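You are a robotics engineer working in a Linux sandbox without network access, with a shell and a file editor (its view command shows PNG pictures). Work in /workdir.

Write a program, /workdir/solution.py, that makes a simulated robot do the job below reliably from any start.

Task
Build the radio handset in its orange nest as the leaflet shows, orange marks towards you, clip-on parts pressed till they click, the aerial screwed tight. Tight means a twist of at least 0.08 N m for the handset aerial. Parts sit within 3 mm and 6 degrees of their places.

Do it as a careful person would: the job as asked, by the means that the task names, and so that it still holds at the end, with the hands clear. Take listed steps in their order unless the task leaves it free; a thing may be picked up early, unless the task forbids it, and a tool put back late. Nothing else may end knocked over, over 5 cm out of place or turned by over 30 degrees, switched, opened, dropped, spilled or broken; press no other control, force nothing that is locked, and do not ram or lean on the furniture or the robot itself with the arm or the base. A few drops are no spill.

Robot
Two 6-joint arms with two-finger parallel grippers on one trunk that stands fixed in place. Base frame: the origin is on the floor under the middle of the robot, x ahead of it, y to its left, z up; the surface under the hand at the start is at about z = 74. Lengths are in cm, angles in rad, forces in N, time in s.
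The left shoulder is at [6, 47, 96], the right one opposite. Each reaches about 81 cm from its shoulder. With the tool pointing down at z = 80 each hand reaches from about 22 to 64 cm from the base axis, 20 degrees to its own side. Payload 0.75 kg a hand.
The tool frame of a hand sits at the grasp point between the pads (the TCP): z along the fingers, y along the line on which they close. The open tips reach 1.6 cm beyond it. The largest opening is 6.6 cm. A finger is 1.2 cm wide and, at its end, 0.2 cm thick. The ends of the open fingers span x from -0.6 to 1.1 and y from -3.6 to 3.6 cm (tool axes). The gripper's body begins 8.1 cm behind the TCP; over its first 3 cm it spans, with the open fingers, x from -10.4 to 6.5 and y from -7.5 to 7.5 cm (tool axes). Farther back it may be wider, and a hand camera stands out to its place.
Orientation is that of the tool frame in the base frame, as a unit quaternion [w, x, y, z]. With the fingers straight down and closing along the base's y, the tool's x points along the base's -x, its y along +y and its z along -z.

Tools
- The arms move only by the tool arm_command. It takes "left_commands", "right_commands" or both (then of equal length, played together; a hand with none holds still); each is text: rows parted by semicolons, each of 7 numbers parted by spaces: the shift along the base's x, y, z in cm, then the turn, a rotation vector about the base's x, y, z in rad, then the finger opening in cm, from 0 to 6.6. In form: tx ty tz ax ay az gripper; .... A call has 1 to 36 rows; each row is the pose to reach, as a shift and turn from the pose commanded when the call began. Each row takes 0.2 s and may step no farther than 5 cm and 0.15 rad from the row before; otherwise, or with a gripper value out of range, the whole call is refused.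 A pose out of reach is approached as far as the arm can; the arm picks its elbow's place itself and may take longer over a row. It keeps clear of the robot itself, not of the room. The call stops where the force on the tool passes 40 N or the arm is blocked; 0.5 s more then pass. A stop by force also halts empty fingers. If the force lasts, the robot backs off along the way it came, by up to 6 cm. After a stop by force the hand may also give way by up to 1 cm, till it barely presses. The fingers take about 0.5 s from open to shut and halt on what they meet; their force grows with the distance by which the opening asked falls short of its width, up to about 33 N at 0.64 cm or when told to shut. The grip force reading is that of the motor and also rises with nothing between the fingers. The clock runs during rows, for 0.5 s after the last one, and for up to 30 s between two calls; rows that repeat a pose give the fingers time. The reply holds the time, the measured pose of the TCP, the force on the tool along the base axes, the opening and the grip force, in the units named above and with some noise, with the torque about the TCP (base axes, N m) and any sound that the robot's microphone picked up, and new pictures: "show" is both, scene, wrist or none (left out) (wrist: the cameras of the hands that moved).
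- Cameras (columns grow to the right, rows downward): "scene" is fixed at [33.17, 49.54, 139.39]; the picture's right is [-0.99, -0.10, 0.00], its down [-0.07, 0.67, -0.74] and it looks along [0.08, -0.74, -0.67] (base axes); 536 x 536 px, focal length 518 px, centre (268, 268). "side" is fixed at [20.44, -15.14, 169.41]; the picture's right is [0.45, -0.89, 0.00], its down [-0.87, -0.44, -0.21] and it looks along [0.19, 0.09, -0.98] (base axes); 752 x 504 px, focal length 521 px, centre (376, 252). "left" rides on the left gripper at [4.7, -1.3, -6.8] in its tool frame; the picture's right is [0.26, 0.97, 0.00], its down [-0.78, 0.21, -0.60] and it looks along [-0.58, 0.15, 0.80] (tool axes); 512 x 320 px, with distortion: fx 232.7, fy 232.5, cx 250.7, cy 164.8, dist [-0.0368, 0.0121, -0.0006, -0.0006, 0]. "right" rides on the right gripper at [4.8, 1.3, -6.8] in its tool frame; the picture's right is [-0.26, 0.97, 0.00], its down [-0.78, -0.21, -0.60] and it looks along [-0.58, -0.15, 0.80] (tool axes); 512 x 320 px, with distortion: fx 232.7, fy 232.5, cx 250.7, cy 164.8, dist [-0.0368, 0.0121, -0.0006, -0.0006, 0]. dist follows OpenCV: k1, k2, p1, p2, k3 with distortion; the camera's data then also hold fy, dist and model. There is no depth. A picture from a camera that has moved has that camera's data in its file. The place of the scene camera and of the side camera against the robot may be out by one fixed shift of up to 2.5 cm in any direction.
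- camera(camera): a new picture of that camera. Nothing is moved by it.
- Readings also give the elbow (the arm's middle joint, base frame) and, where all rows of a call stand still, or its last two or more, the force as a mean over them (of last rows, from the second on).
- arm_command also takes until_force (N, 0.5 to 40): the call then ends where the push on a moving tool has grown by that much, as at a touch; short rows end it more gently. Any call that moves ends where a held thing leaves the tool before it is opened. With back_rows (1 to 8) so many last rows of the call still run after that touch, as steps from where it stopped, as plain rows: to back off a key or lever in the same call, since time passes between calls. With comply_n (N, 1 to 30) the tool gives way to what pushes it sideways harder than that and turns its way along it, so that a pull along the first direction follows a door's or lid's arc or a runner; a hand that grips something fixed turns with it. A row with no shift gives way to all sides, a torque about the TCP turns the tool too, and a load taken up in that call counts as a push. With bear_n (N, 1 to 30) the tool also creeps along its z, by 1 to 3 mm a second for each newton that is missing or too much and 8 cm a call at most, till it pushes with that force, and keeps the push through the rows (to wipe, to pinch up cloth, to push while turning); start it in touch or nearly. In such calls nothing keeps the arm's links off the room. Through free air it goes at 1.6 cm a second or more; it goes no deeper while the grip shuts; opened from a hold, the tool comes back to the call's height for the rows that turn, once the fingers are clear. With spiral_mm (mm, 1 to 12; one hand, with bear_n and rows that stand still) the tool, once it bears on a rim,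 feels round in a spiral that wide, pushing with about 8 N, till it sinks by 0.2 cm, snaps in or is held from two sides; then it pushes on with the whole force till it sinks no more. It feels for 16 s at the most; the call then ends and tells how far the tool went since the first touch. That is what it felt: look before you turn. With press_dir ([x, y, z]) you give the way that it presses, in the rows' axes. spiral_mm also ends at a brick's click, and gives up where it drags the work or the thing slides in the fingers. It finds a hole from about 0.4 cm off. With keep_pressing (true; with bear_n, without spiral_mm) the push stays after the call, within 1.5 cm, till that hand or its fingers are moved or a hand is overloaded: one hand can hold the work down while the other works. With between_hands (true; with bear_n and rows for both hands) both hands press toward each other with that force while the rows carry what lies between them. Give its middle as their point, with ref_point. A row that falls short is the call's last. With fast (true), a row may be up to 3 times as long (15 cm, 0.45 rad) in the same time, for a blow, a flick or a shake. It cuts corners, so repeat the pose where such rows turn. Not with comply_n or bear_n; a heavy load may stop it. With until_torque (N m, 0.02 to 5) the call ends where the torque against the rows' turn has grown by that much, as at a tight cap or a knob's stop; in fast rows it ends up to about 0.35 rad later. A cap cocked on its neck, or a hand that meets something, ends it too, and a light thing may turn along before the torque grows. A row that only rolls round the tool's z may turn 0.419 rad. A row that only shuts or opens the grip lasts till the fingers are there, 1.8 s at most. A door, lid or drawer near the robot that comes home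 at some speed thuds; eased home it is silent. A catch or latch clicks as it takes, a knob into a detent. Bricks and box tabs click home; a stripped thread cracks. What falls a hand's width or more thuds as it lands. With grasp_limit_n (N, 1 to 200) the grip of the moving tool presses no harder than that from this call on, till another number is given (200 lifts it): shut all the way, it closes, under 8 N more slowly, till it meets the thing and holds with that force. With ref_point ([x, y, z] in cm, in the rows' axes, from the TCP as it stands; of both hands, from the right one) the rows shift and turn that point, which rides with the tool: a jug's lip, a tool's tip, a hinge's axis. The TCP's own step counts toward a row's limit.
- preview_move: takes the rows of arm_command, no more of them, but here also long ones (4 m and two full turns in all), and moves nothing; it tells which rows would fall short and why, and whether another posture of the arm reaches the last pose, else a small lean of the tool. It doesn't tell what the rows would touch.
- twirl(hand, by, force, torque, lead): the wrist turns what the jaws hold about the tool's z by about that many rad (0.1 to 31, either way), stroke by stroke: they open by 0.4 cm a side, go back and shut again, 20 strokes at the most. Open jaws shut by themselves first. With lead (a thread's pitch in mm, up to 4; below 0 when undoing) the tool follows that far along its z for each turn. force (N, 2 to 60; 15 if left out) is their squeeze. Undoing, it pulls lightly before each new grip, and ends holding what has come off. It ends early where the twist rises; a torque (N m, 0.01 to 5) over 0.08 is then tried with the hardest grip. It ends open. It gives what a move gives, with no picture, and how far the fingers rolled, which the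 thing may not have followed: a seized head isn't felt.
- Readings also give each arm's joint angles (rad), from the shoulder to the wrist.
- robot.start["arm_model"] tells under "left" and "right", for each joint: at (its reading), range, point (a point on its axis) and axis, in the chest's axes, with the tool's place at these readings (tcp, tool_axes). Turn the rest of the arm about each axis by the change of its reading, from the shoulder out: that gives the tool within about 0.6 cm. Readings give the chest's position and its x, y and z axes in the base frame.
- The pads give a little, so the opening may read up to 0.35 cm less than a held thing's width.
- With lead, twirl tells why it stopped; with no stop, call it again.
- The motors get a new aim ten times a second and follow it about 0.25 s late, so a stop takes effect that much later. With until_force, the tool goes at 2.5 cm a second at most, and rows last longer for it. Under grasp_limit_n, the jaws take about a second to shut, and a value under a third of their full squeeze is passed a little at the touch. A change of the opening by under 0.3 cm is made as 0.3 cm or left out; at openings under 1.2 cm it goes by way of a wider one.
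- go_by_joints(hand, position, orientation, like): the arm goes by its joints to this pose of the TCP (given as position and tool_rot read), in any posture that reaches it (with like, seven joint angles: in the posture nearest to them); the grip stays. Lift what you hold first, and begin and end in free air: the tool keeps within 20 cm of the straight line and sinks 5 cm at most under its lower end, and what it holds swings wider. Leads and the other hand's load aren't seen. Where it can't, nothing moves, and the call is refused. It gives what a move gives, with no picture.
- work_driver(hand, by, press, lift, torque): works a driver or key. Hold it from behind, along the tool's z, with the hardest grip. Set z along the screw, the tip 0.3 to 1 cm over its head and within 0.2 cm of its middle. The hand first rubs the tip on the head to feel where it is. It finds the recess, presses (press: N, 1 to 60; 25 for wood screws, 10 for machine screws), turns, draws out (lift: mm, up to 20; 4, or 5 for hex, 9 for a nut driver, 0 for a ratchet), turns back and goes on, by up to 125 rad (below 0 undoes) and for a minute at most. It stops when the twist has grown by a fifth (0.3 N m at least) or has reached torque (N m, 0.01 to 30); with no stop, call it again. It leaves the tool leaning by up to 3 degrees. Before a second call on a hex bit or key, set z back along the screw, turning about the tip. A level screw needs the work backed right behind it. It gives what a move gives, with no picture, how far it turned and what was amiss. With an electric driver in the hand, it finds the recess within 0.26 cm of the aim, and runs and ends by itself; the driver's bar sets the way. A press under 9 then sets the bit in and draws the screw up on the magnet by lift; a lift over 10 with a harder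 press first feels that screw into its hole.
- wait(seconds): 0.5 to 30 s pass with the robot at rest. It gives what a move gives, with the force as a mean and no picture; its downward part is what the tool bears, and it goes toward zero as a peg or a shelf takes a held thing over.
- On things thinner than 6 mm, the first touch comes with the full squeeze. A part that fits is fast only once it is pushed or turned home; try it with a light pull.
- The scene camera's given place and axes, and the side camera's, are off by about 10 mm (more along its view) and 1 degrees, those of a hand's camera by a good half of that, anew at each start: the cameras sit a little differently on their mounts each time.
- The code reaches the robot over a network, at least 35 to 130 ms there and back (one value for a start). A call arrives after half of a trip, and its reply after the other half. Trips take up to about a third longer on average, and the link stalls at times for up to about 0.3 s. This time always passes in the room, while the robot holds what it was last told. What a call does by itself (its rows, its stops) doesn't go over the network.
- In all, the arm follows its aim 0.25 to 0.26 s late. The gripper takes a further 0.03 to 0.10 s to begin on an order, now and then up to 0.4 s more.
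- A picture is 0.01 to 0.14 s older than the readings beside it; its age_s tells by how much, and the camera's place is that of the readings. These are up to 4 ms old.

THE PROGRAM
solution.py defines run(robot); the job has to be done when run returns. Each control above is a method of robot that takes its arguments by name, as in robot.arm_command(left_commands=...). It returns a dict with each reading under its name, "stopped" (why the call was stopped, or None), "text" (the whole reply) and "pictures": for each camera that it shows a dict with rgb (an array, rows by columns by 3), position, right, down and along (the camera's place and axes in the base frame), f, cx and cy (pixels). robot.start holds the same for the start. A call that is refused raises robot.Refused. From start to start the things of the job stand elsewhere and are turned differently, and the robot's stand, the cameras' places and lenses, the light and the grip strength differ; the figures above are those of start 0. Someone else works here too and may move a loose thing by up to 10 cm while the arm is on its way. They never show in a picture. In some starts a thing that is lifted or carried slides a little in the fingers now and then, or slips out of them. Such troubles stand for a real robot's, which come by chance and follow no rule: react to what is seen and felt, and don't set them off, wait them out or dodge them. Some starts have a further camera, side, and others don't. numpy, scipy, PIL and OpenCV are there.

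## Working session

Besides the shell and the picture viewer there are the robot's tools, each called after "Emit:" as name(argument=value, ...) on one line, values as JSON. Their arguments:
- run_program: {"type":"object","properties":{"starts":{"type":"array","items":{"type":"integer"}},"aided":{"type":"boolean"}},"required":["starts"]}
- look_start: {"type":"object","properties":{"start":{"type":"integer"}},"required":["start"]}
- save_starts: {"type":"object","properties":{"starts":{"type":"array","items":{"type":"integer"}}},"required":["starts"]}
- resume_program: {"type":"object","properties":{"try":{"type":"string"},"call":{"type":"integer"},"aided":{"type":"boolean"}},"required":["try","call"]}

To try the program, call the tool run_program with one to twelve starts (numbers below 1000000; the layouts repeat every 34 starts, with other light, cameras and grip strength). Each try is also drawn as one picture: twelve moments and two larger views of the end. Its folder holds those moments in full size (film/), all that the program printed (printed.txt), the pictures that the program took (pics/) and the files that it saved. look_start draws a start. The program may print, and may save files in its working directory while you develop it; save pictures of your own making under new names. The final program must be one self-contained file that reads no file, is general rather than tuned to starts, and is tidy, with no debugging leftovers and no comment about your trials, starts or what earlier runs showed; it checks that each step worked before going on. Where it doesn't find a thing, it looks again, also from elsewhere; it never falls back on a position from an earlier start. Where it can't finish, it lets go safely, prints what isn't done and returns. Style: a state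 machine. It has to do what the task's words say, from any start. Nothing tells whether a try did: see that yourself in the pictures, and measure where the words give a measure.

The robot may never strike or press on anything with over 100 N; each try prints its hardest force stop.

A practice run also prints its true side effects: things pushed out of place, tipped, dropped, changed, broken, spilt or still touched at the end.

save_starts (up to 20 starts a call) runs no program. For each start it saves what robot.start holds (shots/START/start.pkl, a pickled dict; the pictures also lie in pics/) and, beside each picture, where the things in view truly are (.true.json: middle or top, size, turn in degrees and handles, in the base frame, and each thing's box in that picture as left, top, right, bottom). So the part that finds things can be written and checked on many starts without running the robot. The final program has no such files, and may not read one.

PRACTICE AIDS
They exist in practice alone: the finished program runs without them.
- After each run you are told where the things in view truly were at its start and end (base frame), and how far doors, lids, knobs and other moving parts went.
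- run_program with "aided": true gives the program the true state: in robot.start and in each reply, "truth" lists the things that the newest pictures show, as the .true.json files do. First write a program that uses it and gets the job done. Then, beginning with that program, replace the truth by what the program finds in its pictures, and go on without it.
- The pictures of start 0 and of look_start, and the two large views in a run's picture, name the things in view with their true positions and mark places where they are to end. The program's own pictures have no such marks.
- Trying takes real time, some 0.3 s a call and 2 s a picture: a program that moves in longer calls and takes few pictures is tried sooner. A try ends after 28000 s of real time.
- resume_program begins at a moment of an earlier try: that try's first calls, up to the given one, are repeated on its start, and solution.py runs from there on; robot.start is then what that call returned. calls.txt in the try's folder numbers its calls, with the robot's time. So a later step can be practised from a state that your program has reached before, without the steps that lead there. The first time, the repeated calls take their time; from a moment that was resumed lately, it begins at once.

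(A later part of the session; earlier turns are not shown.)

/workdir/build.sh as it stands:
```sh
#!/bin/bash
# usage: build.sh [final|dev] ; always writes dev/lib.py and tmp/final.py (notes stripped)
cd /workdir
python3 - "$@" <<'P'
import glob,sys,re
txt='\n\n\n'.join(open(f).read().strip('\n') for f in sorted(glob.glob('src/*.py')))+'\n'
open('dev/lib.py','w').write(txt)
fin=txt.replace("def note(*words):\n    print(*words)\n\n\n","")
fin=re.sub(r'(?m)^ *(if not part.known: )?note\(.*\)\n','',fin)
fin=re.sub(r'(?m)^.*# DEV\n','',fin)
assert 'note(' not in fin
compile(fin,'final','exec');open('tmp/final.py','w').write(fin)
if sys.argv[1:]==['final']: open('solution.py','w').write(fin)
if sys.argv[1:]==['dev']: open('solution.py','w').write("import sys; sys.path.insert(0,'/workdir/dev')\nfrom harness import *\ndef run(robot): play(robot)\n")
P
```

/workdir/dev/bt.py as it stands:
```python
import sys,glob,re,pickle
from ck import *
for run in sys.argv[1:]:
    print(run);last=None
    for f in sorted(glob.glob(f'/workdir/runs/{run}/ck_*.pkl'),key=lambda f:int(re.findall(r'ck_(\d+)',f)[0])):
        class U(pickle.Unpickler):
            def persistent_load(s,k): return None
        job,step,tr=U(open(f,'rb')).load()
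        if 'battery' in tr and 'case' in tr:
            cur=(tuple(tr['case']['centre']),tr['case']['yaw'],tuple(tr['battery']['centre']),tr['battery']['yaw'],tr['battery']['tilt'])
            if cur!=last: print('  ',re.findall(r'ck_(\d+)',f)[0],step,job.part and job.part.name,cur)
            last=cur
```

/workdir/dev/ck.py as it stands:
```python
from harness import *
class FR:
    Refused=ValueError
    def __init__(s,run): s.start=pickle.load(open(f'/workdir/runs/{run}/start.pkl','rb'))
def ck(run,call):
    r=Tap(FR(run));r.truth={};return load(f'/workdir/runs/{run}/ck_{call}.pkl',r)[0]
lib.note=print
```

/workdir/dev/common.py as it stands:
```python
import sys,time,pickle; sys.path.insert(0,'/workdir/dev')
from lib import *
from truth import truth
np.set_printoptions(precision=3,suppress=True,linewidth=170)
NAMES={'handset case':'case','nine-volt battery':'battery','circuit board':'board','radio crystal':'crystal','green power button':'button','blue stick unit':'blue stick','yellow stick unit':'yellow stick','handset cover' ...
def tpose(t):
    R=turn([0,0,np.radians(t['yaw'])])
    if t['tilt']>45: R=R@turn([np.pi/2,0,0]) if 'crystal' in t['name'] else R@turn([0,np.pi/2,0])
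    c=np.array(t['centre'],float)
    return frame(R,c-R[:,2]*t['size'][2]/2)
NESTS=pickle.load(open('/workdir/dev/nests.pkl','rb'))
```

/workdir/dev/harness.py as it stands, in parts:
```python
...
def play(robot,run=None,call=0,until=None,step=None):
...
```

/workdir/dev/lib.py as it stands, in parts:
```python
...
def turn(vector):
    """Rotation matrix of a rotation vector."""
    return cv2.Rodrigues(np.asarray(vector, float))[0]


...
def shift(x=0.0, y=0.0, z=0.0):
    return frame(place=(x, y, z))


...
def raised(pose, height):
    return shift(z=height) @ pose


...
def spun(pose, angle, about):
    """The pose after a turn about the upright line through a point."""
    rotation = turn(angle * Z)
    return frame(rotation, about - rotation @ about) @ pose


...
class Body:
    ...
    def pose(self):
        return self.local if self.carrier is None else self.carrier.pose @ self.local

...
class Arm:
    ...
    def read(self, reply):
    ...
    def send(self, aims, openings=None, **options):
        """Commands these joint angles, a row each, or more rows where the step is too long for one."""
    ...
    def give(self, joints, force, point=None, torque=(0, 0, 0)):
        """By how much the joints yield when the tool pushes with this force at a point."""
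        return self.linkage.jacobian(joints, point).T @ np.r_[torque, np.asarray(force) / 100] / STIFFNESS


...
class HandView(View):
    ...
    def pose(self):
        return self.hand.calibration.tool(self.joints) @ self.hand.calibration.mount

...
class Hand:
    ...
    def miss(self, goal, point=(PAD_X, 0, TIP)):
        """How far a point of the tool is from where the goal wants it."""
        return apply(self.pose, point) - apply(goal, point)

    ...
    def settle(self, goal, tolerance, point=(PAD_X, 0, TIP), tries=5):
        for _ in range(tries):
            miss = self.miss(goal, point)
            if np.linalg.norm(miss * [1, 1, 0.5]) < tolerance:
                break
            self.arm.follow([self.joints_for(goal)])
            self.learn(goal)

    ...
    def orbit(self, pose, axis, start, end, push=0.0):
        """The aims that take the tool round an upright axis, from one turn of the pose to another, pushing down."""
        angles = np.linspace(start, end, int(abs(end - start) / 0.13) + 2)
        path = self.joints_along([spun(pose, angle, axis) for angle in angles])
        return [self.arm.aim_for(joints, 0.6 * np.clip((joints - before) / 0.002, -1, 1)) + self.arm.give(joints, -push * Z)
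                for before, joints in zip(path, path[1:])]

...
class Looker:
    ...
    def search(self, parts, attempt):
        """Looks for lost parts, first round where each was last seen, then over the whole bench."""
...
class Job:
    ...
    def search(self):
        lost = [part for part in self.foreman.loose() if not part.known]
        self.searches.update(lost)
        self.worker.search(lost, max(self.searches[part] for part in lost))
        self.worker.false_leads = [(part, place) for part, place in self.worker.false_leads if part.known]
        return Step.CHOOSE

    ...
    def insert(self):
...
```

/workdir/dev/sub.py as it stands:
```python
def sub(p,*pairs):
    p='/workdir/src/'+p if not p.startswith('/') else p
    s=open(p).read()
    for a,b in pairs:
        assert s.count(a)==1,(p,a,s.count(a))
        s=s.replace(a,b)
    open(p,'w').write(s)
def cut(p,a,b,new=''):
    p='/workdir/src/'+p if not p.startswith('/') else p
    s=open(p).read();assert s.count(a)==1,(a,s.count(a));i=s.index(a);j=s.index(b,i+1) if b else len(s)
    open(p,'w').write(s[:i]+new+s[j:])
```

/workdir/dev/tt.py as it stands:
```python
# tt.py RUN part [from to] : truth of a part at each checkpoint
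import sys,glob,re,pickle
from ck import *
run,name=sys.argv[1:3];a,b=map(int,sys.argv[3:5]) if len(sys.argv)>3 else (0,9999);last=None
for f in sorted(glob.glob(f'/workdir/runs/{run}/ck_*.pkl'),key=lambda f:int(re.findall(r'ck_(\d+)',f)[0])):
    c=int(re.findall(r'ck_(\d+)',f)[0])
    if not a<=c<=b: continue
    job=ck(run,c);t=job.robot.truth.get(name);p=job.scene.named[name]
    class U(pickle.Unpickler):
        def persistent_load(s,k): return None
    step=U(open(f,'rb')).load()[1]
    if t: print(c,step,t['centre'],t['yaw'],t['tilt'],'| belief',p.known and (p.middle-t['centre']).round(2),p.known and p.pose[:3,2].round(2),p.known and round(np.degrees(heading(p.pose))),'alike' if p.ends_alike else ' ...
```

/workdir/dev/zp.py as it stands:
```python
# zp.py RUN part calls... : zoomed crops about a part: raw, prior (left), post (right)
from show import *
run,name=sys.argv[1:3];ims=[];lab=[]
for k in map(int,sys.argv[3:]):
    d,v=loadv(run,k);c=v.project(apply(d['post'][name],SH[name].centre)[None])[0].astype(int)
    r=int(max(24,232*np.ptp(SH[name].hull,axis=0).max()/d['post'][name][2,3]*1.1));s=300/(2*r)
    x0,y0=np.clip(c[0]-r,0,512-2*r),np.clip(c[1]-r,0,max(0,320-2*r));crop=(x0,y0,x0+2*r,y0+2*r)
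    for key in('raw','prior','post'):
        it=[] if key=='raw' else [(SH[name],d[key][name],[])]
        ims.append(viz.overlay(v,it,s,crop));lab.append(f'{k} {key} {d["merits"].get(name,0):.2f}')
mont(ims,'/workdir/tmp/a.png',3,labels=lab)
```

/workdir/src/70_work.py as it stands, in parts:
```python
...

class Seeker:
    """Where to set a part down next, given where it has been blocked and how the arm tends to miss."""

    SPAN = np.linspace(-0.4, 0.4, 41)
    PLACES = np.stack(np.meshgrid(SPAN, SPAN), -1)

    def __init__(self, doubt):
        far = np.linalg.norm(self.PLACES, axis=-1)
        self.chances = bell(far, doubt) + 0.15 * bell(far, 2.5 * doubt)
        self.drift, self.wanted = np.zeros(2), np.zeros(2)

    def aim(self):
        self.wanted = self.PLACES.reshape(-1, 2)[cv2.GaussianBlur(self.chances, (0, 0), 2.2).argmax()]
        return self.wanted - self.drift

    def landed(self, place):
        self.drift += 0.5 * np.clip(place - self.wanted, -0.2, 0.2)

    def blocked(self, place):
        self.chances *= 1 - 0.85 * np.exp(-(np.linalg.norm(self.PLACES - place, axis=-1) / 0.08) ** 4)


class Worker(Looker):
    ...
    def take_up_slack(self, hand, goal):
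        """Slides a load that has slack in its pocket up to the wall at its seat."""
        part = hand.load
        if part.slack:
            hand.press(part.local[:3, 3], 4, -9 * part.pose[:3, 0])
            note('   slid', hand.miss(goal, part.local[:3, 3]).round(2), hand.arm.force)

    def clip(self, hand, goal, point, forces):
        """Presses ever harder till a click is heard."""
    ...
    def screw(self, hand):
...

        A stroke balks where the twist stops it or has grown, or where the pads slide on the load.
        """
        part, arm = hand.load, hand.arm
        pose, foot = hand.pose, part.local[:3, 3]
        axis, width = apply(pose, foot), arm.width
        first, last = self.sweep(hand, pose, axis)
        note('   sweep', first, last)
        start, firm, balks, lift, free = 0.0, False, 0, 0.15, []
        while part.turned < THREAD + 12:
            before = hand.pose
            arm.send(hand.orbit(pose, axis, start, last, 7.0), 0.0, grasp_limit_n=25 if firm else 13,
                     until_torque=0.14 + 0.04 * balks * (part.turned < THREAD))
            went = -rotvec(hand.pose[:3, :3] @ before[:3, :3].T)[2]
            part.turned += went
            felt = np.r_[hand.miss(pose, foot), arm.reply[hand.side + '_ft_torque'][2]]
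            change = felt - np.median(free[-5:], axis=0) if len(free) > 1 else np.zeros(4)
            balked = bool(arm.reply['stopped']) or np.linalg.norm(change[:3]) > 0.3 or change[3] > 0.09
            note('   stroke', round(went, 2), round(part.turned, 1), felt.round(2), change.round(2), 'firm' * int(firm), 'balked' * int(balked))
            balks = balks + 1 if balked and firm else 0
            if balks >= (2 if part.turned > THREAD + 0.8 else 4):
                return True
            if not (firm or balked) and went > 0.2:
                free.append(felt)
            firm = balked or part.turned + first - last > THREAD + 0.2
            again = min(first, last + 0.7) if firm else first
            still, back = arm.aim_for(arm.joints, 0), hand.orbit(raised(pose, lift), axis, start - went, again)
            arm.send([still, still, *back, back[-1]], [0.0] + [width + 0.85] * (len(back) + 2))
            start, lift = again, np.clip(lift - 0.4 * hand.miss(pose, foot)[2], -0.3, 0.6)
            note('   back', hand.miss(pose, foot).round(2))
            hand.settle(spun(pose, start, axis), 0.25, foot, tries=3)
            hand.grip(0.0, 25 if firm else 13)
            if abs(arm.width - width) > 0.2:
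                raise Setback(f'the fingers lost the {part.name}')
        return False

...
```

Emit:
resume_program(try="040_start71", call=43, aided=true)

```text
start 71: the program ran to its end; ended at 221 s after 8 calls; force stops 0; side effects: none; picture: runs/043_start71/film.png
truly, at the start (base frame, cm): handset case middle [39.7, 2.6, 74.8], turned 30.0 degrees; nine-volt battery middle [42.4, 14.7, 74.8], turned -24.0 degrees; circuit board middle [56.5, 25.3, 74.8], turned 177.0 degrees; radio crystal middle [39.9, -12.0, 74.4], turned 89.0 degrees; green power button middle [44.6, 32.0, 74.6], turned 8.0 degrees; blue stick unit middle [46.0, -6.9, 75.3], turned 28.0 degrees; yellow stick unit middle [44.6, -13.0, 75.3], turned -149.0 degrees; handset cover middle [63.8, 1.1, 76.0], turned -79.0 degrees; handset aerial middle [55.8, -12.4, 78.5], turned -81.0 degrees; red lamp lens middle [49.4, 19.3, 74.7], turned -117.0 degrees; blue thumb cap middle [34.9, -11.9, 74.7], turned -19.0 degrees; yellow thumb cap middle [44.3, -18.9, 74.7], turned -111.0 degrees; new white gear middle [45.2, 45.5, 75.1], turned -90.0 degrees
truly, at the end (base frame, cm): handset case middle [51.6, 7.1, 75.4], turned -90.0 degrees; nine-volt battery middle [51.6, 7.1, 75.8], turned -90.0 degrees; circuit board middle [56.5, 25.3, 74.8], turned 177.0 degrees; radio crystal middle [39.9, -12.0, 74.4], turned 89.0 degrees; green power button middle [44.6, 32.0, 74.6], turned 8.0 degrees; blue stick unit middle [46.0, -6.9, 75.3], turned 28.0 degrees; yellow stick unit middle [44.6, -13.0, 75.3], turned -149.0 degrees; handset cover middle [63.8, 1.1, 76.0], turned -79.0 degrees; handset aerial middle [55.8, -12.4, 78.5], turned -81.0 degrees; red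 lamp lens middle [49.4, 19.3, 74.7], turned -117.0 degrees; blue thumb cap middle [34.9, -11.9, 74.7], turned -19.0 degrees; yellow thumb cap middle [44.3, -18.9, 74.7], turned -111.0 degrees; handset leaflet middle [81.3, 12.0, 87.3], turned -95.0 degrees; green cell middle [48.5, -56.2, 76.1], turned -50.0 degrees; green cell middle [54.7, -56.2, 76.1], turned 30.0 degrees; new white gear middle [45.2, 45.5, 75.1], turned -90.0 degrees
```

```bash
cd /workdir; for r in runs/042* runs/043*; do grep -v "\[v" $r/notes.txt | cut -c1-150; cat $r/bat.txt; done
```

```text
== INSERT battery call 42 t 180 cpu 3
   vantage [0.  0.  0.1]
   see case:0.70 nest:0.97 battery:0.83 cover:0.89 | [ 0.01 -0.01 -0.   -0.01  0.01  0.03]
   peck [0. 0.] [0.1  0.   0.27] [0.11 0.17 0.06] [ 3.6 -3.5  5.7] False 2.48
   slid [ 0.07  0.33 -0.01] [  4.5 -12.6  -1.9]
== RELEASE battery call 47 t 197 cpu 5
   see case:0.72 nest:0.97 battery:0.84 cover:0.77 | [ 0.   -0.02 -0.01 -0.06 -0.02  0.09]
   seated off [ 0.   -0.02 -0.01 -0.04 -0.    0.08]
== VERIFY battery call 50 t 200 cpu 6
   sits 0.83 0.28 True
>> The battery is fitted.
   truth [46.7, 7.1, 75.8] -91.0 0
== LOCATE board call 50 t 200 cpu 6
43 189.7 arm_ (46.7, 7.0, 75.4, -90.0, 0) (45.4, 5.7, 81.3, -108.0, 8)
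44 191.5 arm_ (46.7, 7.0, 75.4, -90.0, 0) (46.4, 6.8, 76.9, -91.0, 2)
45 194.2 arm_ (46.7, 7.0, 75.4, -90.0, 0) (46.8, 6.8, 76.1, -91.0, 2)
46 195.4 arm_ (46.8, 7.0, 75.4, -90.0, 0) (46.8, 6.9, 75.9, -91.0, 2)
47 196.6 arm_ (46.7, 7.1, 75.4, -90.0, 0) (46.8, 7.1, 75.9, -91.0, 1)
48 197.5 arm_ (46.6, 7.1, 75.4, -90.0, 0) (46.7, 7.1, 75.9, -91.0, 2)
49 198.5 arm_ (46.6, 7.1, 75.4, -90.0, 0) (46.7, 7.1, 75.8, -91.0, 0)
50 199.9 arm_ (46.6, 7.1, 75.4, -90.0, 0) (46.7, 7.1, 75.8, -91.0, 0)
== INSERT battery call 43 t 200 cpu 3
   vantage [0.  0.  0.1]
   see case:0.77 nest:0.97 lens:0.98 cover:0.88 battery:0.76 | [-0.01 -0.    0.    0.   -0.    0.04]
   peck [0. 0.] [-0.08  0.19  0.11] [-0.06  0.18  0.04] [-1.4  0.9  8.8] False 2.48
   slid [-0.12  0.25  0.07] [  7.3 -15.1   0. ]
== RELEASE battery call 48 t 218 cpu 5
   see case:0.74 nest:0.97 battery:0.85 board:0.72 cover:0.90 lens:0.98 | [-0.03 -0.   -0.01 -0.   -0.1   0.13]
   seated off [-0.03 -0.   -0.01  0.01 -0.09  0.14]
== VERIFY battery call 51 t 221 cpu 7
   sits 0.84 0.32 True
>> The battery is fitted.
   truth [51.6, 7.1, 75.8] -90.0 0
== LOCATE board call 51 t 221 cpu 7
44 209.6 arm_ (51.7, 7.0, 75.4, -90.0, 0) (49.9, 7.8, 79.8, -126.0, 11)
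45 211.8 arm_ (51.7, 7.0, 75.4, -90.0, 0) (51.5, 6.9, 76.9, -90.0, 1)
46 215.1 arm_ (51.6, 7.1, 75.4, -90.0, 0) (51.6, 7.1, 75.9, -90.0, 1)
47 216.3 arm_ (51.7, 7.0, 75.4, -90.0, 0) (51.6, 7.1, 75.8, -90.0, 0)
48 217.5 arm_ (51.6, 7.1, 75.4, -90.0, 0) (51.6, 7.1, 75.8, -90.0, 0)
49 218.4 arm_ (51.6, 7.1, 75.4, -90.0, 0) (51.6, 7.1, 75.9, -90.0, 0)
50 219.4 arm_ (51.6, 7.1, 75.4, -90.0, 0) (51.6, 7.1, 75.8, -90.0, 0)
51 220.9 arm_ (51.6, 7.1, 75.4, -90.0, 0) (51.6, 7.1, 75.8, -90.0, 0)
```

```bash
cd /workdir; sed -i 's/hand.press(part.local\[:3, 3\], 4, -9 \* part.pose\[:3, 0\])/hand.press(part.local[:3, 3], 7, -8 * part.pose[:3, 0])/' src/70_work.py; grep -n "7, -8" src/70_work.py; ./build.sh dev
```

```text
223:            hand.press(part.local[:3, 3], 7, -8 * part.pose[:3, 0])
```

Emit:
run_program(starts=[76,84,88,90,95,97], aided=true)

```text
start 76: the program ran to its end; ended at 1273 s after 422 calls; force stops 0; side effects: none; picture: runs/044_start76/film.png
truly, at the start (base frame, cm): handset case middle [31.8, 10.9, 74.8], turned 115.0 degrees; nine-volt battery middle [41.7, -5.1, 74.8], turned -133.0 degrees; circuit board middle [34.1, 29.8, 74.8], turned -72.0 degrees; radio crystal middle [38.9, -12.5, 74.4], turned -49.0 degrees; green power button middle [41.3, 7.0, 74.6], turned -98.0 degrees; blue stick unit middle [47.6, -17.9, 75.3], turned 82.0 degrees; yellow stick unit middle [51.9, 17.3, 75.3], turned -111.0 degrees; handset cover middle [59.9, 9.3, 76.0], turned -84.0 degrees; handset aerial middle [54.1, -8.2, 78.5], turned -70.0 degrees; red lamp lens middle [53.0, 0.9, 74.7], turned -81.0 degrees; blue thumb cap middle [52.9, 8.2, 74.7], turned 9.0 degrees; yellow thumb cap middle [54.2, -4.1, 74.7], turned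 -83.0 degrees; new white gear middle [40.2, 45.5, 75.1], turned -90.0 degrees; green gear middle [47.2, 55.9, 76.2], turned -90.0 degrees; red thumb nut middle [47.2, 62.0, 80.3], turned -90.0 degrees; orange gear middle [47.2, 59.2, 75.9], turned -90.0 degrees
truly, at the end (base frame, cm): handset case middle [46.7, 7.0, 75.4], turned -90.0 degrees; nine-volt battery middle [46.6, 6.7, 75.8], turned -90.0 degrees; circuit board middle [46.7, 7.0, 76.6], turned -90.0 degrees; radio crystal middle [47.8, 7.0, 77.7], turned 91.0 degrees; green power button middle [45.4, 5.9, 78.3], turned 156.0 degrees; blue stick unit middle [46.7, 11.2, 78.6], turned 1.0 degrees; yellow stick unit middle [46.7, 2.8, 78.6], turned -90.0 degrees; handset cover middle [46.7, 7.0, 77.8], turned -90.0 degrees; handset aerial middle [48.2, 7.0, 83.5], turned -86.0 degrees; red lamp lens middle [45.3, 8.3, 79.7], turned -145.0 degrees; blue thumb cap middle [46.7, 11.2, 80.3], turned 34.0 degrees; yellow thumb cap middle [46.7, 2.8, 80.3], turned -67.0 degrees; new white gear middle [40.2, 45.5, 75.1], turned -90.0 degrees; green cell middle [43.5, -56.2, 76.1], turned -50.0 degrees; red thumb nut middle [47.2, 62.0, 80.3], turned -90.0 degrees; green gear middle [47.2, 55.9, 76.2], turned -90.0 degrees
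Setback in VERIFY: the blue stick is not home
Setback in PICK: the yellow stick is not where it was
The yellow stick is not where it was thought to be.
The handset is built.

start 84: the program ran to its end; ended at 1181 s after 386 calls; force stops 0; side effects: none; picture: runs/044_start84/film.png
truly, at the start (base frame, cm): handset case middle [32.5, 13.4, 74.8], turned 60.0 degrees; nine-volt battery middle [30.5, -12.6, 74.8], turned 115.0 degrees; circuit board middle [55.0, 32.7, 74.8], turned 98.0 degrees; radio crystal middle [41.9, -9.1, 74.4], turned -114.0 degrees; green power button middle [50.2, 17.5, 74.6], turned -42.0 degrees; blue stick unit middle [61.5, -10.3, 75.3], turned 64.0 degrees; yellow stick unit middle [34.9, -20.5, 75.3], turned -77.0 degrees; handset cover middle [59.5, 2.6, 76.0], turned -105.0 degrees; handset aerial middle [51.5, -13.7, 78.5], turned -116.0 degrees; red lamp lens middle [38.4, -10.3, 74.7], turned 67.0 degrees; blue thumb cap middle [52.1, 11.1, 74.7], turned -173.0 degrees; yellow thumb cap middle [63.5, 14.7, 74.7], turned 42.0 degrees; green cell middle [43.5, -56.2, 76.1], turned -50.0 degrees; green cell middle [49.7, -56.2, 76.1], turned 30.0 degrees; new white gear middle [40.2, 45.5, 75.1], turned -90.0 degrees
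truly, at the end (base frame, cm): handset case middle [46.8, 7.1, 75.4], turned -90.0 degrees; nine-volt battery middle [46.8, 6.8, 75.8], turned -91.0 degrees; circuit board middle [46.8, 7.1, 76.6], turned -90.0 degrees; green power button middle [45.5, 6.0, 78.3], turned 144.0 degrees; blue stick unit middle [46.8, 11.3, 78.6], turned 90.0 degrees; yellow stick unit middle [46.8, 2.9, 78.6], turned -91.0 degrees; handset cover middle [46.8, 7.1, 77.8], turned -90.0 degrees; handset aerial middle [48.3, 7.1, 83.5], turned -91.0 degrees; red lamp lens middle [45.4, 8.4, 79.7], turned 95.0 degrees; blue thumb cap middle [46.8, 11.3, 80.3], turned 128.0 degrees; yellow thumb cap middle [46.8, 2.9, 80.3], turned 41.0 degrees; new white gear middle [40.2, 45.5, 75.1], turned -90.0 degrees; green cell middle [43.5, -56.2, 76.1], turned -50.0 degrees; red thumb nut middle [47.2, 62.0, 80.3], turned -90.0 degrees; green gear middle [47.2, 55.9, 76.2], turned -90.0 degrees; clear bridge middle [47.2, 62.0, 79.1], turned -90.0 degrees
Setback in INSERT: the button does not go in
The handset is built.

start 88: the program ran to its end; ended at 762 s after 183 calls; force stops 0; side effects: none; picture: runs/044_start88/film.png
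truly, at the start (base frame, cm): handset case middle [42.0, 17.3, 74.8], turned -96.0 degrees; nine-volt battery middle [36.2, -4.5, 74.8], turned 20.0 degrees; circuit board middle [53.1, 31.3, 74.8], turned -61.0 degrees; radio crystal middle [53.3, -17.6, 74.4], turned 40.0 degrees; green power button middle [60.4, 0.7, 74.6], turned -152.0 degrees; blue stick unit middle [55.5, -7.8, 75.3], turned 87.0 degrees; yellow stick unit middle [40.3, -10.6, 75.3], turned -169.0 degrees; handset cover middle [63.0, 12.3, 76.0], turned -70.0 degrees; handset aerial middle [49.2, -9.3, 78.5], turned -120.0 degrees; red lamp lens middle [33.5, 25.0, 74.7], turned 29.0 degrees; blue thumb cap middle [62.0, -16.8, 74.7], turned -6.0 degrees; yellow thumb cap middle [32.4, -12.9, 74.7], turned 145.0 degrees; new white gear middle [45.2, 45.5, 75.1], turned -90.0 degrees
truly, at the end (base frame, cm): handset case middle [51.7, 7.0, 75.4], turned -90.0 degrees; nine-volt battery middle [51.7, 7.0, 75.8], turned -90.0 degrees; circuit board middle [51.7, 7.0, 76.6], turned -90.0 degrees; radio crystal middle [52.8, 7.0, 77.7], turned 91.0 degrees; green power button middle [60.4, 0.7, 74.6], turned -152.0 degrees; blue stick unit middle [55.5, -7.8, 75.3], turned 87.0 degrees; yellow stick unit middle [40.3, -10.6, 75.3], turned -169.0 degrees; handset cover middle [63.0, 12.3, 76.0], turned -70.0 degrees; handset aerial middle [49.2, -9.3, 78.5], turned -120.0 degrees; red lamp lens middle [33.5, 25.0, 74.7], turned 29.0 degrees; blue thumb cap middle [62.0, -16.8, 74.7], turned -6.0 degrees; yellow thumb cap middle [32.4, -12.9, 74.7], turned 145.0 degrees; new white gear middle [45.2, 45.5, 75.1], turned -90.0 degrees; green cell middle [48.5, -56.2, 76.1], turned -50.0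 degrees; red thumb nut middle [52.2, 62.0, 80.3], turned -90.0 degrees; green gear middle [52.2, 55.9, 76.2], turned -90.0 degrees
The button cannot be taken from where it seems to be.
The button cannot be taken from where it seems to be.
Setback in PICK: the fingers did not close on the button
The button cannot be taken from where it seems to be.
The button cannot be taken from where it seems to be.
Not fitted: button, blue stick, yellow stick, cover, aerial, lens, blue cap, yellow cap.

start 90: the program ran to its end; ended at 1053 s after 348 calls; force stops 0; side effects: none; picture: runs/044_start90/film.png
truly, at the start (base frame, cm): handset case middle [35.2, 12.1, 74.8], turned -87.0 degrees; nine-volt battery middle [43.0, 6.6, 74.8], turned -122.0 degrees; circuit board middle [50.9, 27.8, 74.8], turned -48.0 degrees; radio crystal middle [43.8, -2.5, 74.4], turned -48.0 degrees; green power button middle [48.3, -3.6, 74.6], turned 50.0 degrees; blue stick unit middle [64.0, -16.7, 75.3], turned -77.0 degrees; yellow stick unit middle [46.1, -12.7, 75.3], turned -67.0 degrees; handset cover middle [62.8, 3.3, 76.0], turned 68.0 degrees; handset aerial middle [52.6, -13.5, 78.5], turned -57.0 degrees; red lamp lens middle [42.0, 24.8, 74.7], turned 52.0 degrees; blue thumb cap middle [62.0, 22.3, 74.7], turned -105.0 degrees; yellow thumb cap middle [57.6, -11.8, 74.7], turned -19.0 degrees; new white gear middle [45.2, 45.5, 75.1], turned -90.0 degrees
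truly, at the end (base frame, cm): handset case middle [51.6, 7.0, 75.4], turned -90.0 degrees; nine-volt battery middle [51.6, 6.7, 75.8], turned -91.0 degrees; circuit board middle [51.6, 7.0, 76.6], turned -90.0 degrees; radio crystal middle [52.7, 7.0, 77.7], turned 91.0 degrees; green power button middle [50.4, 5.9, 78.3], turned 48.0 degrees; blue stick unit middle [51.6, 11.2, 78.6], turned 90.0 degrees; yellow stick unit middle [51.7, 2.8, 78.6], turned -179.0 degrees; handset cover middle [51.6, 7.0, 77.8], turned -90.0 degrees; handset aerial middle [53.1, 7.0, 83.5], turned 40.0 degrees; red lamp lens middle [50.3, 8.3, 79.7], turned 172.0 degrees; blue thumb cap middle [51.6, 11.2, 80.3], turned -119.0 degrees; yellow thumb cap middle [51.7, 2.8, 80.3], turned 30.0 degrees; new white gear middle [45.2, 45.5, 75.1], turned -90.0 degrees; green cell middle [48.5, -56.2, 76.1], turned -50.0 degrees; red thumb nut middle [52.2, 62.0, 80.3], turned -90.0 degrees; green gear middle [52.2, 55.9, 76.2], turned -90.0 degrees
The handset is built.

start 95: the program ran to its end; ended at 987 s after 307 calls; force stops 0; side effects: none; picture: runs/044_start95/film.png
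truly, at the start (base frame, cm): handset case middle [38.4, -1.4, 74.8], turned 29.0 degrees; nine-volt battery middle [44.3, -12.1, 74.8], turned -165.0 degrees; circuit board middle [56.7, 19.9, 74.8], turned -156.0 degrees; radio crystal middle [44.3, 12.1, 74.4], turned -76.0 degrees; green power button middle [46.7, 24.1, 74.6], turned 63.0 degrees; blue stick unit middle [38.5, 8.5, 75.3], turned 74.0 degrees; yellow stick unit middle [45.3, -19.2, 75.3], turned 59.0 degrees; handset cover middle [62.5, 2.1, 76.0], turned -85.0 degrees; handset aerial middle [52.7, -19.8, 78.5], turned -62.0 degrees; red lamp lens middle [32.3, 9.5, 74.7], turned -101.0 degrees; blue thumb cap middle [61.6, -11.8, 74.7], turned 62.0 degrees; yellow thumb cap middle [42.9, 7.8, 74.7], turned 80.0 degrees; new white gear middle [45.2, 40.5, 75.1], turned -90.0 degrees; green gear middle [52.2, 50.9, 76.2], turned -90.0 degrees; orange gear middle [52.2, 54.2, 75.9], turned -90.0 degrees; red thumb nut middle [52.2, 57.0, 80.3], turned -90.0 degrees
truly, at the end (base frame, cm): handset case middle [51.6, 2.0, 75.4], turned -90.0 degrees; nine-volt battery middle [51.7, 1.9, 75.8], turned -90.0 degrees; circuit board middle [51.6, 2.0, 76.6], turned -90.0 degrees; radio crystal middle [52.7, 2.0, 77.7], turned 91.0 degrees; green power button middle [50.3, 0.9, 78.3], turned 89.0 degrees; blue stick unit middle [51.7, 6.2, 78.6], turned 90.0 degrees; yellow stick unit middle [51.6, -2.2, 78.6], turned 180.0 degrees; handset cover middle [51.6, 2.0, 77.8], turned -90.0 degrees; handset aerial middle [53.1, 2.0, 83.5], turned 43.0 degrees; red lamp lens middle [50.2, 3.3, 79.7], turned 155.0 degrees; blue thumb cap middle [51.7, 6.2, 80.3], turned 48.0 degrees; yellow thumb cap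 middle [51.6, -2.2, 80.3], turned 96.0 degrees; new white gear middle [45.2, 40.5, 75.1], turned -90.0 degrees; red thumb nut middle [52.2, 57.0, 80.3], turned -90.0 degrees; clear bridge middle [52.2, 57.0, 79.1], turned -90.0 degrees; green gear middle [52.2, 50.9, 76.2], turned -90.0 degrees
Setback in PICK: the crystal is not where it was
The handset is built.

start 97: the program ran to its end; ended at 1049 s after 348 calls; force stops 0; side effects: none; picture: runs/044_start97/film.png
truly, at the start (base frame, cm): handset case middle [35.2, -6.7, 74.8], turned -89.0 degrees; nine-volt battery middle [29.4, -32.7, 74.8], turned -168.0 degrees; circuit board middle [52.4, 13.8, 74.8], turned -55.0 degrees; radio crystal middle [37.5, -36.5, 74.4], turned -144.0 degrees; green power button middle [57.5, -1.2, 74.6], turned 128.0 degrees; blue stick unit middle [31.8, -18.4, 75.3], turned 58.0 degrees; yellow stick unit middle [56.1, -25.2, 75.3], turned -156.0 degrees; handset cover middle [57.1, -13.0, 76.0], turned -88.0 degrees; handset aerial middle [49.6, -29.2, 78.5], turned -78.0 degrees; red lamp lens middle [43.1, 3.4, 74.7], turned -171.0 degrees; blue thumb cap middle [58.7, -35.0, 74.7], turned -111.0 degrees; yellow thumb cap middle [44.9, -28.2, 74.7], turned -134.0 degrees; new white gear middle [40.2, 25.5, 75.1], turned -90.0 degrees; green gear middle [47.2, 35.9, 76.2], turned -90.0 degrees; handset leaflet middle [76.6, -15.5, 87.3], turned -102.0 degrees; orange gear middle [47.2, 39.2, 75.9], turned -90.0 degrees
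truly, at the end (base frame, cm): handset case middle [46.6, -13.1, 75.4], turned -90.0 degrees; nine-volt battery middle [46.7, -13.0, 75.8], turned -90.0 degrees; circuit board middle [46.6, -13.1, 76.6], turned -90.0 degrees; radio crystal middle [47.7, -13.1, 77.7], turned 90.0 degrees; green power button middle [45.3, -14.2, 78.3], turned 59.0 degrees; blue stick unit middle [46.6, -8.9, 78.6], turned -180.0 degrees; yellow stick unit middle [46.6, -17.3, 78.6], turned -180.0 degrees; handset cover middle [46.6, -13.1, 77.8], turned -90.0 degrees; handset aerial middle [48.1, -13.1, 83.5], turned -115.0 degrees; red lamp lens middle [45.2, -11.8, 79.7], turned 128.0 degrees; blue thumb cap middle [46.6, -8.9, 80.3], turned 174.0 degrees; yellow thumb cap middle [46.6, -17.3, 80.3], turned -102.0 degrees; red thumb nut middle [47.2, 42.0, 80.3], turned -90.0 degrees; clear bridge middle [47.2, 42.0, 79.1], turned -90.0 degrees; blue gear middle [47.2, 42.0, 76.8], turned -90.0 degrees; stripped brown gear middle [47.2, 45.4, 76.3], turned -90.0 degrees
Setback in INSERT: the button is held up well short of its seat
The handset is built.
```

```bash
cd /workdir; python3 dev/sm.py 044
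```

```text
044_start76 t 1264 cpu 323 ca:1/8 blca:2/1 ba:2/1 bo:1/1 cr:3/13T bu:2/1 blst:3/2P !![0.2, -0.0, 0.1] yaw 89 tilt 8 yest:3/1S co:1/1 ae:2/1@20.1 le:1/1 yeca:1/1
     c237 VERIFY: the blue stick is not home
     c266 PICK: the yellow stick is not where it was
     c268 The yellow stick is not where it was thought to be.
     c420 The handset is built.
044_start84 t 1174 cpu 307 ca:1/1 blca:2/1 co:2/1 ba:1/1 bo:1/1 cr:2/1 bu:2/22 blst:2/1 ae:2/1@20.1 yest:2/1 le:1/1 yeca:1/1
     c115 INSERT: the button does not go in
     c384 The handset is built.
044_start88 t 743 cpu 304 ca:1/1 ba:2/1 bo:1/1 cr:5/2T bu:1/0SSS
     c152 The button cannot be taken from where it seems to be.
     c158 The button cannot be taken from where it seems to be.
     c164 PICK: the fingers did not close on the button
     c173 The button cannot be taken from where it seems to be.
     c182 The button cannot be taken from where it seems to be.
     c182 Not fitted: button, blue stick, yellow stick, cover, aerial, lens, blue cap
044_start90 t 1043 cpu 275 ca:1/1 ba:1/1 bo:1/3 cr:4/2T bu:2/1 blst:2/1 yest:2/1 co:2/2 ae:2/1@19.9 le:1/1 blca:1/1 yeca:1/1
     c346 The handset is built.
044_start95 t 977 cpu 257 ca:1/1 co:3/1 blst:1/1 ba:1/1 bo:2/1 cr:2/1 yeca:1/1 bu:1/1 yest:2/1 ae:2/1@20.2 le:1/1 blca:1/1
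     c88 PICK: the crystal is not where it was
     c305 The handset is built.
044_start97 t 1041 cpu 293 ca:1/1 ba:1/1 bo:2/2 cr:2/2T bu:3/1 co:2/1 yest:2/1 blst:1/1 ae:2/2@19.8 le:1/1 blca:1/1 yeca:1/1
     c141 INSERT: the button is held up well short of its seat
     c346 The handset is built.
```

```bash
cd /workdir; cat > dev/bl.py <<'P'
# bl.py RUN... : battery offset over time, with the step
import sys,re,glob,numpy as np
for a in sys.argv[1:]:
  for d in sorted(glob.glob(f'/workdir/runs/{a}*')):
    steps=[(int(m[3]),m[1],m[2]) for m in re.finditer(r'== (\w+) (.*?) ?call (\d+)',open(d+'/notes.txt').read())]
    rows=[]
    for l in open(d+'/bat.txt'):
        v=[float(x) for x in re.findall(r'-?\d+\.?\d*',l)]
        if len(v)==12 and abs(v[7]-v[2])<.3 and abs(v[8]-v[3])<.5 and v[9]<76: rows.append((int(v[0]),v[3]-v[8],v[3]))
    print(d.split('/')[-1]);out=[]
    for (c,s,p),(c2,_,_) in zip(steps,steps[1:]):
        x=[r[1] for r in rows if c<r[0]<=c2]
        if x and s in('INSERT','RELEASE','SCREW','PRESS','TURN_OVER','RECOVER','PRESS_AGAIN') or s=='PICK' and p=='aerial' and x: out.append('%s%s:%s'%(s[0].lower() if s!='PRESS' else 'P',''.join(w[:2].title() for w in p.split()),''.join('%d'%round(10*k) if k>-.05 else '-' for k in x)))
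    print('  ',' '.join(out))
P
python3 dev/bl.py 044
```

```text
044_start76
   iBa:00 rBa:000 iBo:00000 rBo:--- iCr:-0000000 tCr:000000 iCr:0--0011--0001001001100000 rCr:000 iBu:0001 rBu:11 iBlSt:1111110 rBlSt:011 PBlSt:11111111 rBlSt:1 iBlSt:111222 rBlSt:222 iYeSt:21222 rYeSt:111 iCo:1112221 rCo:122 pAe:222222 iAe:22222 rAe:222 pAe:2222222 sAe:222223322332332332223332332333333332333333332222 rAe:222 iLe:2332 rLe:233 iBlCa:3333 rBlCa:222 iYeCa:22322 rYeCa:333
044_start84
   iBa:20 rBa:11 iBo:110010 rBo:111 iCr:1000 rCr:000 iBu:0000000000000000000000000000-0-00-000000000000 rBu:000000 iBu:00-0 rBu:000 iBlSt:00000 rBlSt:000 iYeSt:000-000 rYeSt:000 iCo:000000000 rCo:000 pAe:000000 iAe:0000 rAe:00 pAe:00001 sAe:1111110011111111111111211211121322332222333332233 rAe:3333 iLe:3443 rLe:333 iBlCa:33433 rBlCa:333 iYeCa:3333 rYeCa:333
044_start88
   iBa:20 rBa:00 iBo:000--- rBo:000 iCr:0000000 tCr:000000 iCr:0-000 rCr:000 rBu:0
044_start90
   iBa:10 rBa:000 iBo:00-000--0 rBo:-00 iCr:0000000 tCr:000000 iCr:000- rCr:--- iBu:---0 rBu:000 iBlSt:00000 rBlSt:000 iYeSt:0003 rYeSt:333 iCo:33334333444 rCo:444 pAe:44444 iAe:44443 rAe:333 pAe:33333 sAe:4333433333333234333333333334332232223223323333222 rAe:2333 iLe:3333 rLe:333 iBlCa:3333 rBlCa:333 iYeCa:333333 rYeCa:333
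044_start95
   iBa:330 rBa:000 iBo:00000 rBo:0-- rCr:- iCr:-0-- rCr:--0 iBu:0000 rBu:000 iBlSt:00000 rBlSt:000 iYeSt:00000--- rYeSt:000 iCo:0000000 rCo:000 pAe:00000 iAe:000- rAe:00 pAe:00000 sAe:00000000000000000000000000100000000001100000100100 rAe:0000 iLe:0000 rLe:100 iBlCa:000000 rBlCa:000 iYeCa:000000 rYeCa:011
044_start97
   iBa:110 rBa:000 iBo:0000-000 rBo:000 iCr:0----00 tCr:000000 iCr:00000 rCr:000 iBu:000 rBu:000000 iBu:00000 rBu:0-- iBlSt:-1110 rBlSt:011 iYeSt:11111110 rYeSt:011 iCo:1111110 rCo:111 pAe:11111 iAe:111111 rAe:111 pAe:1111 sAe:111100111100011101011100000111111100000-00000-000---00-000- rAe:-000 iLe:0000- rLe:--- iBlCa:--00 rBlCa:000 iYeCa:000-- rYeCa:---
```

```bash
cd /workdir; sed -n '/== INSERT yellow stick/,/== RELEASE/p' runs/044_start90/notes.txt | grep -v "\[v" | cut -c1-150; c=$(grep "== INSERT yellow stick" runs/044_start90/notes.txt | awk '{print $6}'); awk -v c=$c '$1>=c && $1<=c+6' runs/044_start90/bat.txt; grep "plan yellow stick" runs/044_start90/notes.txt | tail -1;  sed -n '/== SCREW/,/== RELEASE/p' runs/044_start84/notes.txt | grep -v "\[v" | cut -c1-150 | head -40;c=$(grep "== SCREW" runs/044_start84/notes.txt | awk '{print $5}'); awk -v c=$c '$1>=c+18 && $1<=c+50' runs/044_start84/bat.txt;  grep "plan aerial" runs/044_start84/notes.txt | tail -1
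```

```text
== INSERT yellow stick call 190 t 623 cpu 206
   vantage [0.  0.  1.3]
   see board:0.78 nest:0.79 blue stick:0.76 cover:0.96 yellow stick:0.79 aerial:0.85 yellow cap:0.93 case:0.72 crystal:0.61 button:0.42 | [ 0.01 -0.06
   peck [0. 0.] [-0.01 -0.21  0.38] [-0.03 -0.18  0.18] [ 2.  -1.2  7.9] False 2.47
   HEARD snap
   press 16 [-0.04  0.   -0.22] [ 3.9 -1.8 13.4] True
== RELEASE yellow stick call 194 t 635 cpu 209
190 622.7 arm_ (51.6, 7.1, 75.4, -90.0, 0) (51.6, 7.1, 75.8, -90.0, 0)
191 628.9 arm_ (51.6, 7.1, 75.4, -90.0, 0) (51.6, 7.1, 75.8, -90.0, 0)
192 632.9 arm_ (51.6, 7.1, 75.4, -90.0, 0) (51.6, 7.1, 75.8, -90.0, 0)
193 634.1 arm_ (51.6, 7.1, 75.4, -90.0, 0) (51.6, 7.1, 75.8, -90.0, 0)
194 635.3 arm_ (51.6, 7.0, 75.4, -90.0, 0) (51.6, 6.7, 75.8, -90.0, 0)
195 636.2 arm_ (51.6, 7.0, 75.4, -90.0, 0) (51.7, 6.7, 75.8, -90.0, 0)
196 637.5 arm_ (51.6, 7.0, 75.4, -90.0, 0) (51.7, 6.7, 75.8, -90.0, 0)
   plan yellow stick [('left', 5.2, 45)]
== SCREW aerial call 288 t 924 cpu 282
   sweep 0.7000000000000002 -0.7
   stroke 0.69 0.7 [ 0.04 -0.04 -0.03  0.15] [0. 0. 0. 0.]  
   back [0.13 0.1  0.35]
   stroke 1.39 2.1 [ 0.08 -0.1   0.27  0.15] [0. 0. 0. 0.]  
   back [0.15 0.08 0.21]
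   stroke 1.39 3.5 [ 0.04 -0.08  0.14  0.13] [-0.01 -0.01  0.02 -0.02]  
   back [ 0.07  0.24 -0.01]
   stroke 1.39 4.9 [ 0.05 -0.04 -0.06  0.14] [ 0.01  0.04 -0.2  -0.01]  
   back [0.14 0.17 0.02]
   stroke 1.4 6.3 [-0.02 -0.04 -0.06  0.1 ] [-0.07  0.02 -0.12 -0.05]  
   back [0.23 0.18 0.04]
   stroke 1.4 7.7 [-0.01 -0.02 -0.23  0.12] [-0.05  0.02 -0.2  -0.02]  
   back [0.02 0.01 0.08]
   stroke 1.39 9.1 [ 0.01 -0.07  0.03  0.05] [-0.03 -0.03  0.09 -0.08]  
   back [0.07 0.08 0.01]
   stroke 1.39 10.5 [-0.03 -0.08 -0.05  0.09] [-0.03 -0.03  0.01 -0.03]  
   back [0.02 0.18 0.01]
   stroke 1.4 11.9 [-0.05 -0.06 -0.03  0.11] [-0.04 -0.01  0.03  0.01]  
   back [0.1  0.13 0.01]
   stroke 1.39 13.2 [-0.05 -0.03 -0.07  0.14] [-0.03  0.02 -0.02  0.04]  
   back [0.1  0.08 0.01]
   stroke 1.39 14.6 [-0.04 -0.08 -0.02  0.12] [-0.02 -0.02  0.02  0.01]  
   back [-0.01  0.08  0.06]
   stroke 1.39 16.0 [-0.01  0.03  0.05  0.13] [0.03 0.1  0.08 0.02]  
   back [ 0.12  0.08 -0.01]
   stroke 1.4 17.4 [ 0.   -0.06 -0.08  0.09] [ 0.04 -0.01 -0.05 -0.03]  
   back [0.06 0.06 0.05]
   stroke 1.39 18.8 [-0.05  0.03 -0.09  0.2 ] [-0.    0.09 -0.07  0.08]  
   back [ 0.11  0.22 -0.4 ]
   stroke 0.69 19.5 [ 0.03 -0.17  0.02  0.34] [ 0.07 -0.14  0.09  0.21] firm balked
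   back [ 0.01  0.18 -0.42]
   STOP stopped in row 6 (left hand): the torque grew by the amount asked; the commanded pose is n
   stroke 0.62 20.1 [-0.02  0.06 -0.15 -0.13] [ 0.02  0.09 -0.08 -0.26] firm balked
== RELEASE aerial call 338 t 1069 cpu 284
306 975.6 arm_ (46.7, 7.0, 75.4, -90.0, 0) (46.6, 6.9, 75.8, -91.0, 0)
307 979.2 arm_ (46.7, 7.0, 75.4, -90.0, 0) (46.6, 6.9, 75.8, -91.0, 0)
308 980.5 arm_ (46.7, 7.0, 75.4, -90.0, 0) (46.6, 6.9, 75.8, -91.0, 0)
309 985.0 arm_ (46.7, 7.0, 75.4, -90.0, 0) (46.7, 6.9, 75.8, -91.0, 0)
310 988.6 arm_ (46.7, 7.0, 75.4, -90.0, 0) (46.7, 6.9, 75.8, -91.0, 0)
311 990.1 arm_ (46.7, 7.1, 75.4, -90.0, 0) (46.7, 6.9, 75.8, -91.0, 0)
312 994.9 arm_ (46.6, 7.0, 75.4, -90.0, 0) (46.6, 6.9, 75.8, -91.0, 0)
313 998.4 arm_ (46.6, 7.0, 75.4, -90.0, 0) (46.6, 6.9, 75.8, -91.0, 0)
314 999.9 arm_ (46.6, 7.1, 75.4, -90.0, 0) (46.6, 6.9, 75.8, -91.0, 0)
315 1004.8 arm_ (46.6, 7.0, 75.4, -90.0, 0) (46.6, 6.9, 75.8, -91.0, 0)
316 1008.3 arm_ (46.7, 6.9, 75.4, -90.0, 0) (46.7, 6.8, 75.8, -91.0, 0)
317 1009.7 arm_ (46.6, 7.0, 75.4, -90.0, 0) (46.6, 6.9, 75.8, -91.0, 0)
318 1015.0 arm_ (46.6, 7.0, 75.4, -90.0, 0) (46.6, 6.8, 75.8, -91.0, 0)
319 1018.7 arm_ (46.7, 6.9, 75.4, -90.0, 0) (46.7, 6.8, 75.8, -91.0, 0)
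320 1019.9 arm_ (46.6, 7.1, 75.4, -90.0, 0) (46.6, 6.8, 75.8, -91.0, 0)
321 1025.2 arm_ (46.6, 7.1, 75.4, -90.0, 0) (46.6, 6.9, 75.8, -91.0, 0)
322 1028.7 arm_ (46.7, 6.9, 75.4, -90.0, 0) (46.7, 6.7, 75.8, -91.0, 0)
323 1030.1 arm_ (46.7, 7.1, 75.4, -90.0, 0) (46.7, 6.8, 75.8, -91.0, 0)
324 1034.4 arm_ (46.7, 7.0, 75.4, -90.0, 0) (46.7, 6.7, 75.8, -91.0, 0)
325 1038.1 arm_ (46.7, 6.9, 75.4, -90.0, 0) (46.7, 6.7, 75.8, -91.0, 0)
326 1039.3 arm_ (46.7, 7.0, 75.4, -90.0, 0) (46.7, 6.8, 75.8, -91.0, 0)
327 1044.2 arm_ (46.7, 7.0, 75.4, -90.0, 0) (46.7, 6.8, 75.8, -91.0, 0)
328 1048.0 arm_ (46.7, 6.9, 75.4, -90.0, 0) (46.7, 6.7, 75.8, -91.0, 0)
329 1049.3 arm_ (46.7, 7.0, 75.4, -90.0, 0) (46.7, 6.7, 75.8, -91.0, 0)
330 1053.7 arm_ (46.7, 7.1, 75.4, -90.0, 0) (46.6, 6.8, 75.8, -91.0, 0)
331 1056.4 arm_ (46.7, 7.0, 75.4, -90.0, 0) (46.6, 6.7, 75.8, -91.0, 0)
332 1057.2 arm_ (46.7, 7.0, 75.4, -90.0, 0) (46.6, 6.7, 75.8, -91.0, 0)
333 1058.3 arm_ (46.6, 7.1, 75.5, -90.0, 0) (46.6, 6.8, 76.0, -91.0, 0)
334 1060.9 arm_ (46.7, 7.0, 75.4, -90.0, 0) (46.7, 6.7, 75.8, -91.0, 0)
335 1063.6 arm_ (46.7, 7.0, 75.4, -90.0, 0) (46.7, 6.8, 75.8, -91.0, 0)
336 1064.4 arm_ (46.7, 7.0, 75.4, -90.0, 0) (46.7, 6.8, 75.8, -91.0, 0)
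337 1065.7 arm_ (46.6, 7.1, 75.4, -90.0, 0) (46.6, 6.8, 75.9, -91.0, 0)
338 1069.0 arm_ (46.7, 7.0, 75.4, -90.0, 0) (46.7, 6.7, 75.8, -91.0, 0)
   plan aerial [('left', 2.4, -7)]
```

```bash
cd /workdir; for s in 76 84 90 95 97; do grep "== SCREW" runs/044_start$s/notes.txt; done; cd dev; OPENBLAS_NUM_THREADS=1 python3 - <<'P'
from ck import *
import re
for run in('044_start76','044_start84','044_start90','044_start95','044_start97','040_start72','040_start87','040_start71','040_start112'):
    t=open(f'/workdir/runs/{run}/notes.txt').read()
    c=int(re.search(r'== SCREW aerial call (\d+)',t)[1]);j=ck(run,c);h=j.hand
    f,l=map(float,re.search(r'sweep (\S+) (\S+)',t).groups())
    back=np.array([[float(x) for x in m.split()] for m in re.findall(r'back \[(.*)\]',t)]);st=np.array([[float(x) for x in m.split()] for m in re.findall(r'stroke \S+ \S+ \[(.*?)\]',t)])
    print(run,h.side,'y axis at regrip',(turn(f*Z)@h.pose[:3,1]).round(2),'z',h.pose[:3,2].round(2),round(f,1),round(l,1),'back',np.median(back,0).round(2),'stroke',np.median(st,0).round(2))
P
```

```text
== SCREW aerial call 325 t 998 cpu 292
== SCREW aerial call 288 t 924 cpu 282
== SCREW aerial call 250 t 788 cpu 249
== SCREW aerial call 207 t 708 cpu 227
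== SCREW aerial call 241 t 770 cpu 263
044_start76 left y axis at regrip [-0.  1. -0.] z [ 0.09 -0.1  -0.99] 0.8 -0.6 back [0.13 0.04 0.05] stroke [ 0.06 -0.09 -0.02  0.13]
044_start84 left y axis at regrip [ 0.08  1.   -0.  ] z [ 0.09 -0.09 -0.99] 0.7 -0.7 back [0.1  0.1  0.01] stroke [-0.01 -0.05 -0.04  0.12]
044_start90 left y axis at regrip [-0.03  1.    0.  ] z [ 0.18 -0.17 -0.97] 0.8 -0.6 back [0.1  0.13 0.03] stroke [ 0.09 -0.08  0.03  0.11]
044_start95 left y axis at regrip [ 0.08  1.   -0.  ] z [ 0.35 -0.35 -0.87] 0.7 -0.7 back [0.04 0.01 0.03] stroke [ 0.06 -0.18  0.13  0.16]
044_start97 right y axis at regrip [ 0.43  0.9  -0.01] z [-0.01 -0.   -1.  ] 0.6 -0.8 back [ 0.08 -0.1   0.03] stroke [ 0.02 -0.09 -0.02  0.14]
040_start72 left y axis at regrip [0.09 1.   0.  ] z [ 0.1  -0.1  -0.99] 0.7 -0.7 back [0.06 0.14 0.01] stroke [ 0.02  0.   -0.02  0.1 ]
040_start87 left y axis at regrip [0.09 1.   0.  ] z [ 0.09 -0.09 -0.99] 0.7 -0.7 back [0.07 0.04 0.02] stroke [-0.06 -0.04 -0.04  0.12]
040_start71 left y axis at regrip [-0.01  1.   -0.  ] z [ 0.17 -0.18 -0.97] 0.8 -0.6 back [0.07 0.08 0.02] stroke [ 0.05  0.06 -0.04  0.11]
040_start112 right y axis at regrip [-0.99  0.13  0.  ] z [ 0.37  0.34 -0.87] 0.7 -0.7 back [-0.08  0.07  0.01] stroke [ 0.1  -0.06  0.    0.12]
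```

```bash
cd /workdir/dev; cp ../src/70_work.py /workdir/tmp/70_work.bak; cat > e2.py <<'P'
from sub import *
sub('70_work.py',
("start, firm, balks, lift, free = 0.0, False, 0, 0.15, []","way = self.scene.named['case'].pose[:3, 0]\n        start, firm, balks, trim, free = 0.0, False, 0, 0.15 * Z + GRAB * way, []"),
("arm.send(hand.orbit(pose, axis, start, last, 7.0), 0.0,","arm.send([aim + arm.give(arm.joints, -DRAG * way) for aim in hand.orbit(pose, axis, start, last, 7.0)], 0.0,"),
("hand.orbit(raised(pose, lift), axis, start - went, again)","hand.orbit(shift(*trim) @ pose, axis + trim, start - went, again)"),
("start, lift = again, np.clip(lift - 0.4 * hand.miss(pose, foot)[2], -0.3, 0.6)","start, trim = again, np.clip(trim - 0.4 * (hand.miss(pose, foot) - GRAB * way), -0.4, [0.4, 0.4, 0.6])"),
("hand.settle(spun(pose, start, axis), 0.25, foot, tries=3)","hand.settle(shift(*GRAB * way) @ spun(pose, start, axis), 0.25, foot, tries=3)"),
("class Seeker:","GRAB, DRAG = 0.15, 3.0\n\n\nclass Seeker:"))
P
python3 e2.py; cd ..; ./build.sh; cat > solution.py <<'P'
import sys,os; sys.path.insert(0,'/workdir/dev')
from harness import *
R={'76':325,'84':288,'90':250,'95':207,'97':241}
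def run(robot):
    s=os.getcwd().split('start')[-1]
    lib.GRAB,lib.DRAG=0.15,3.0
    play(robot,'044_start'+s,R[s],until=lambda job,step: step.name=='VERIFY')
P
```

```text
(no output)
```

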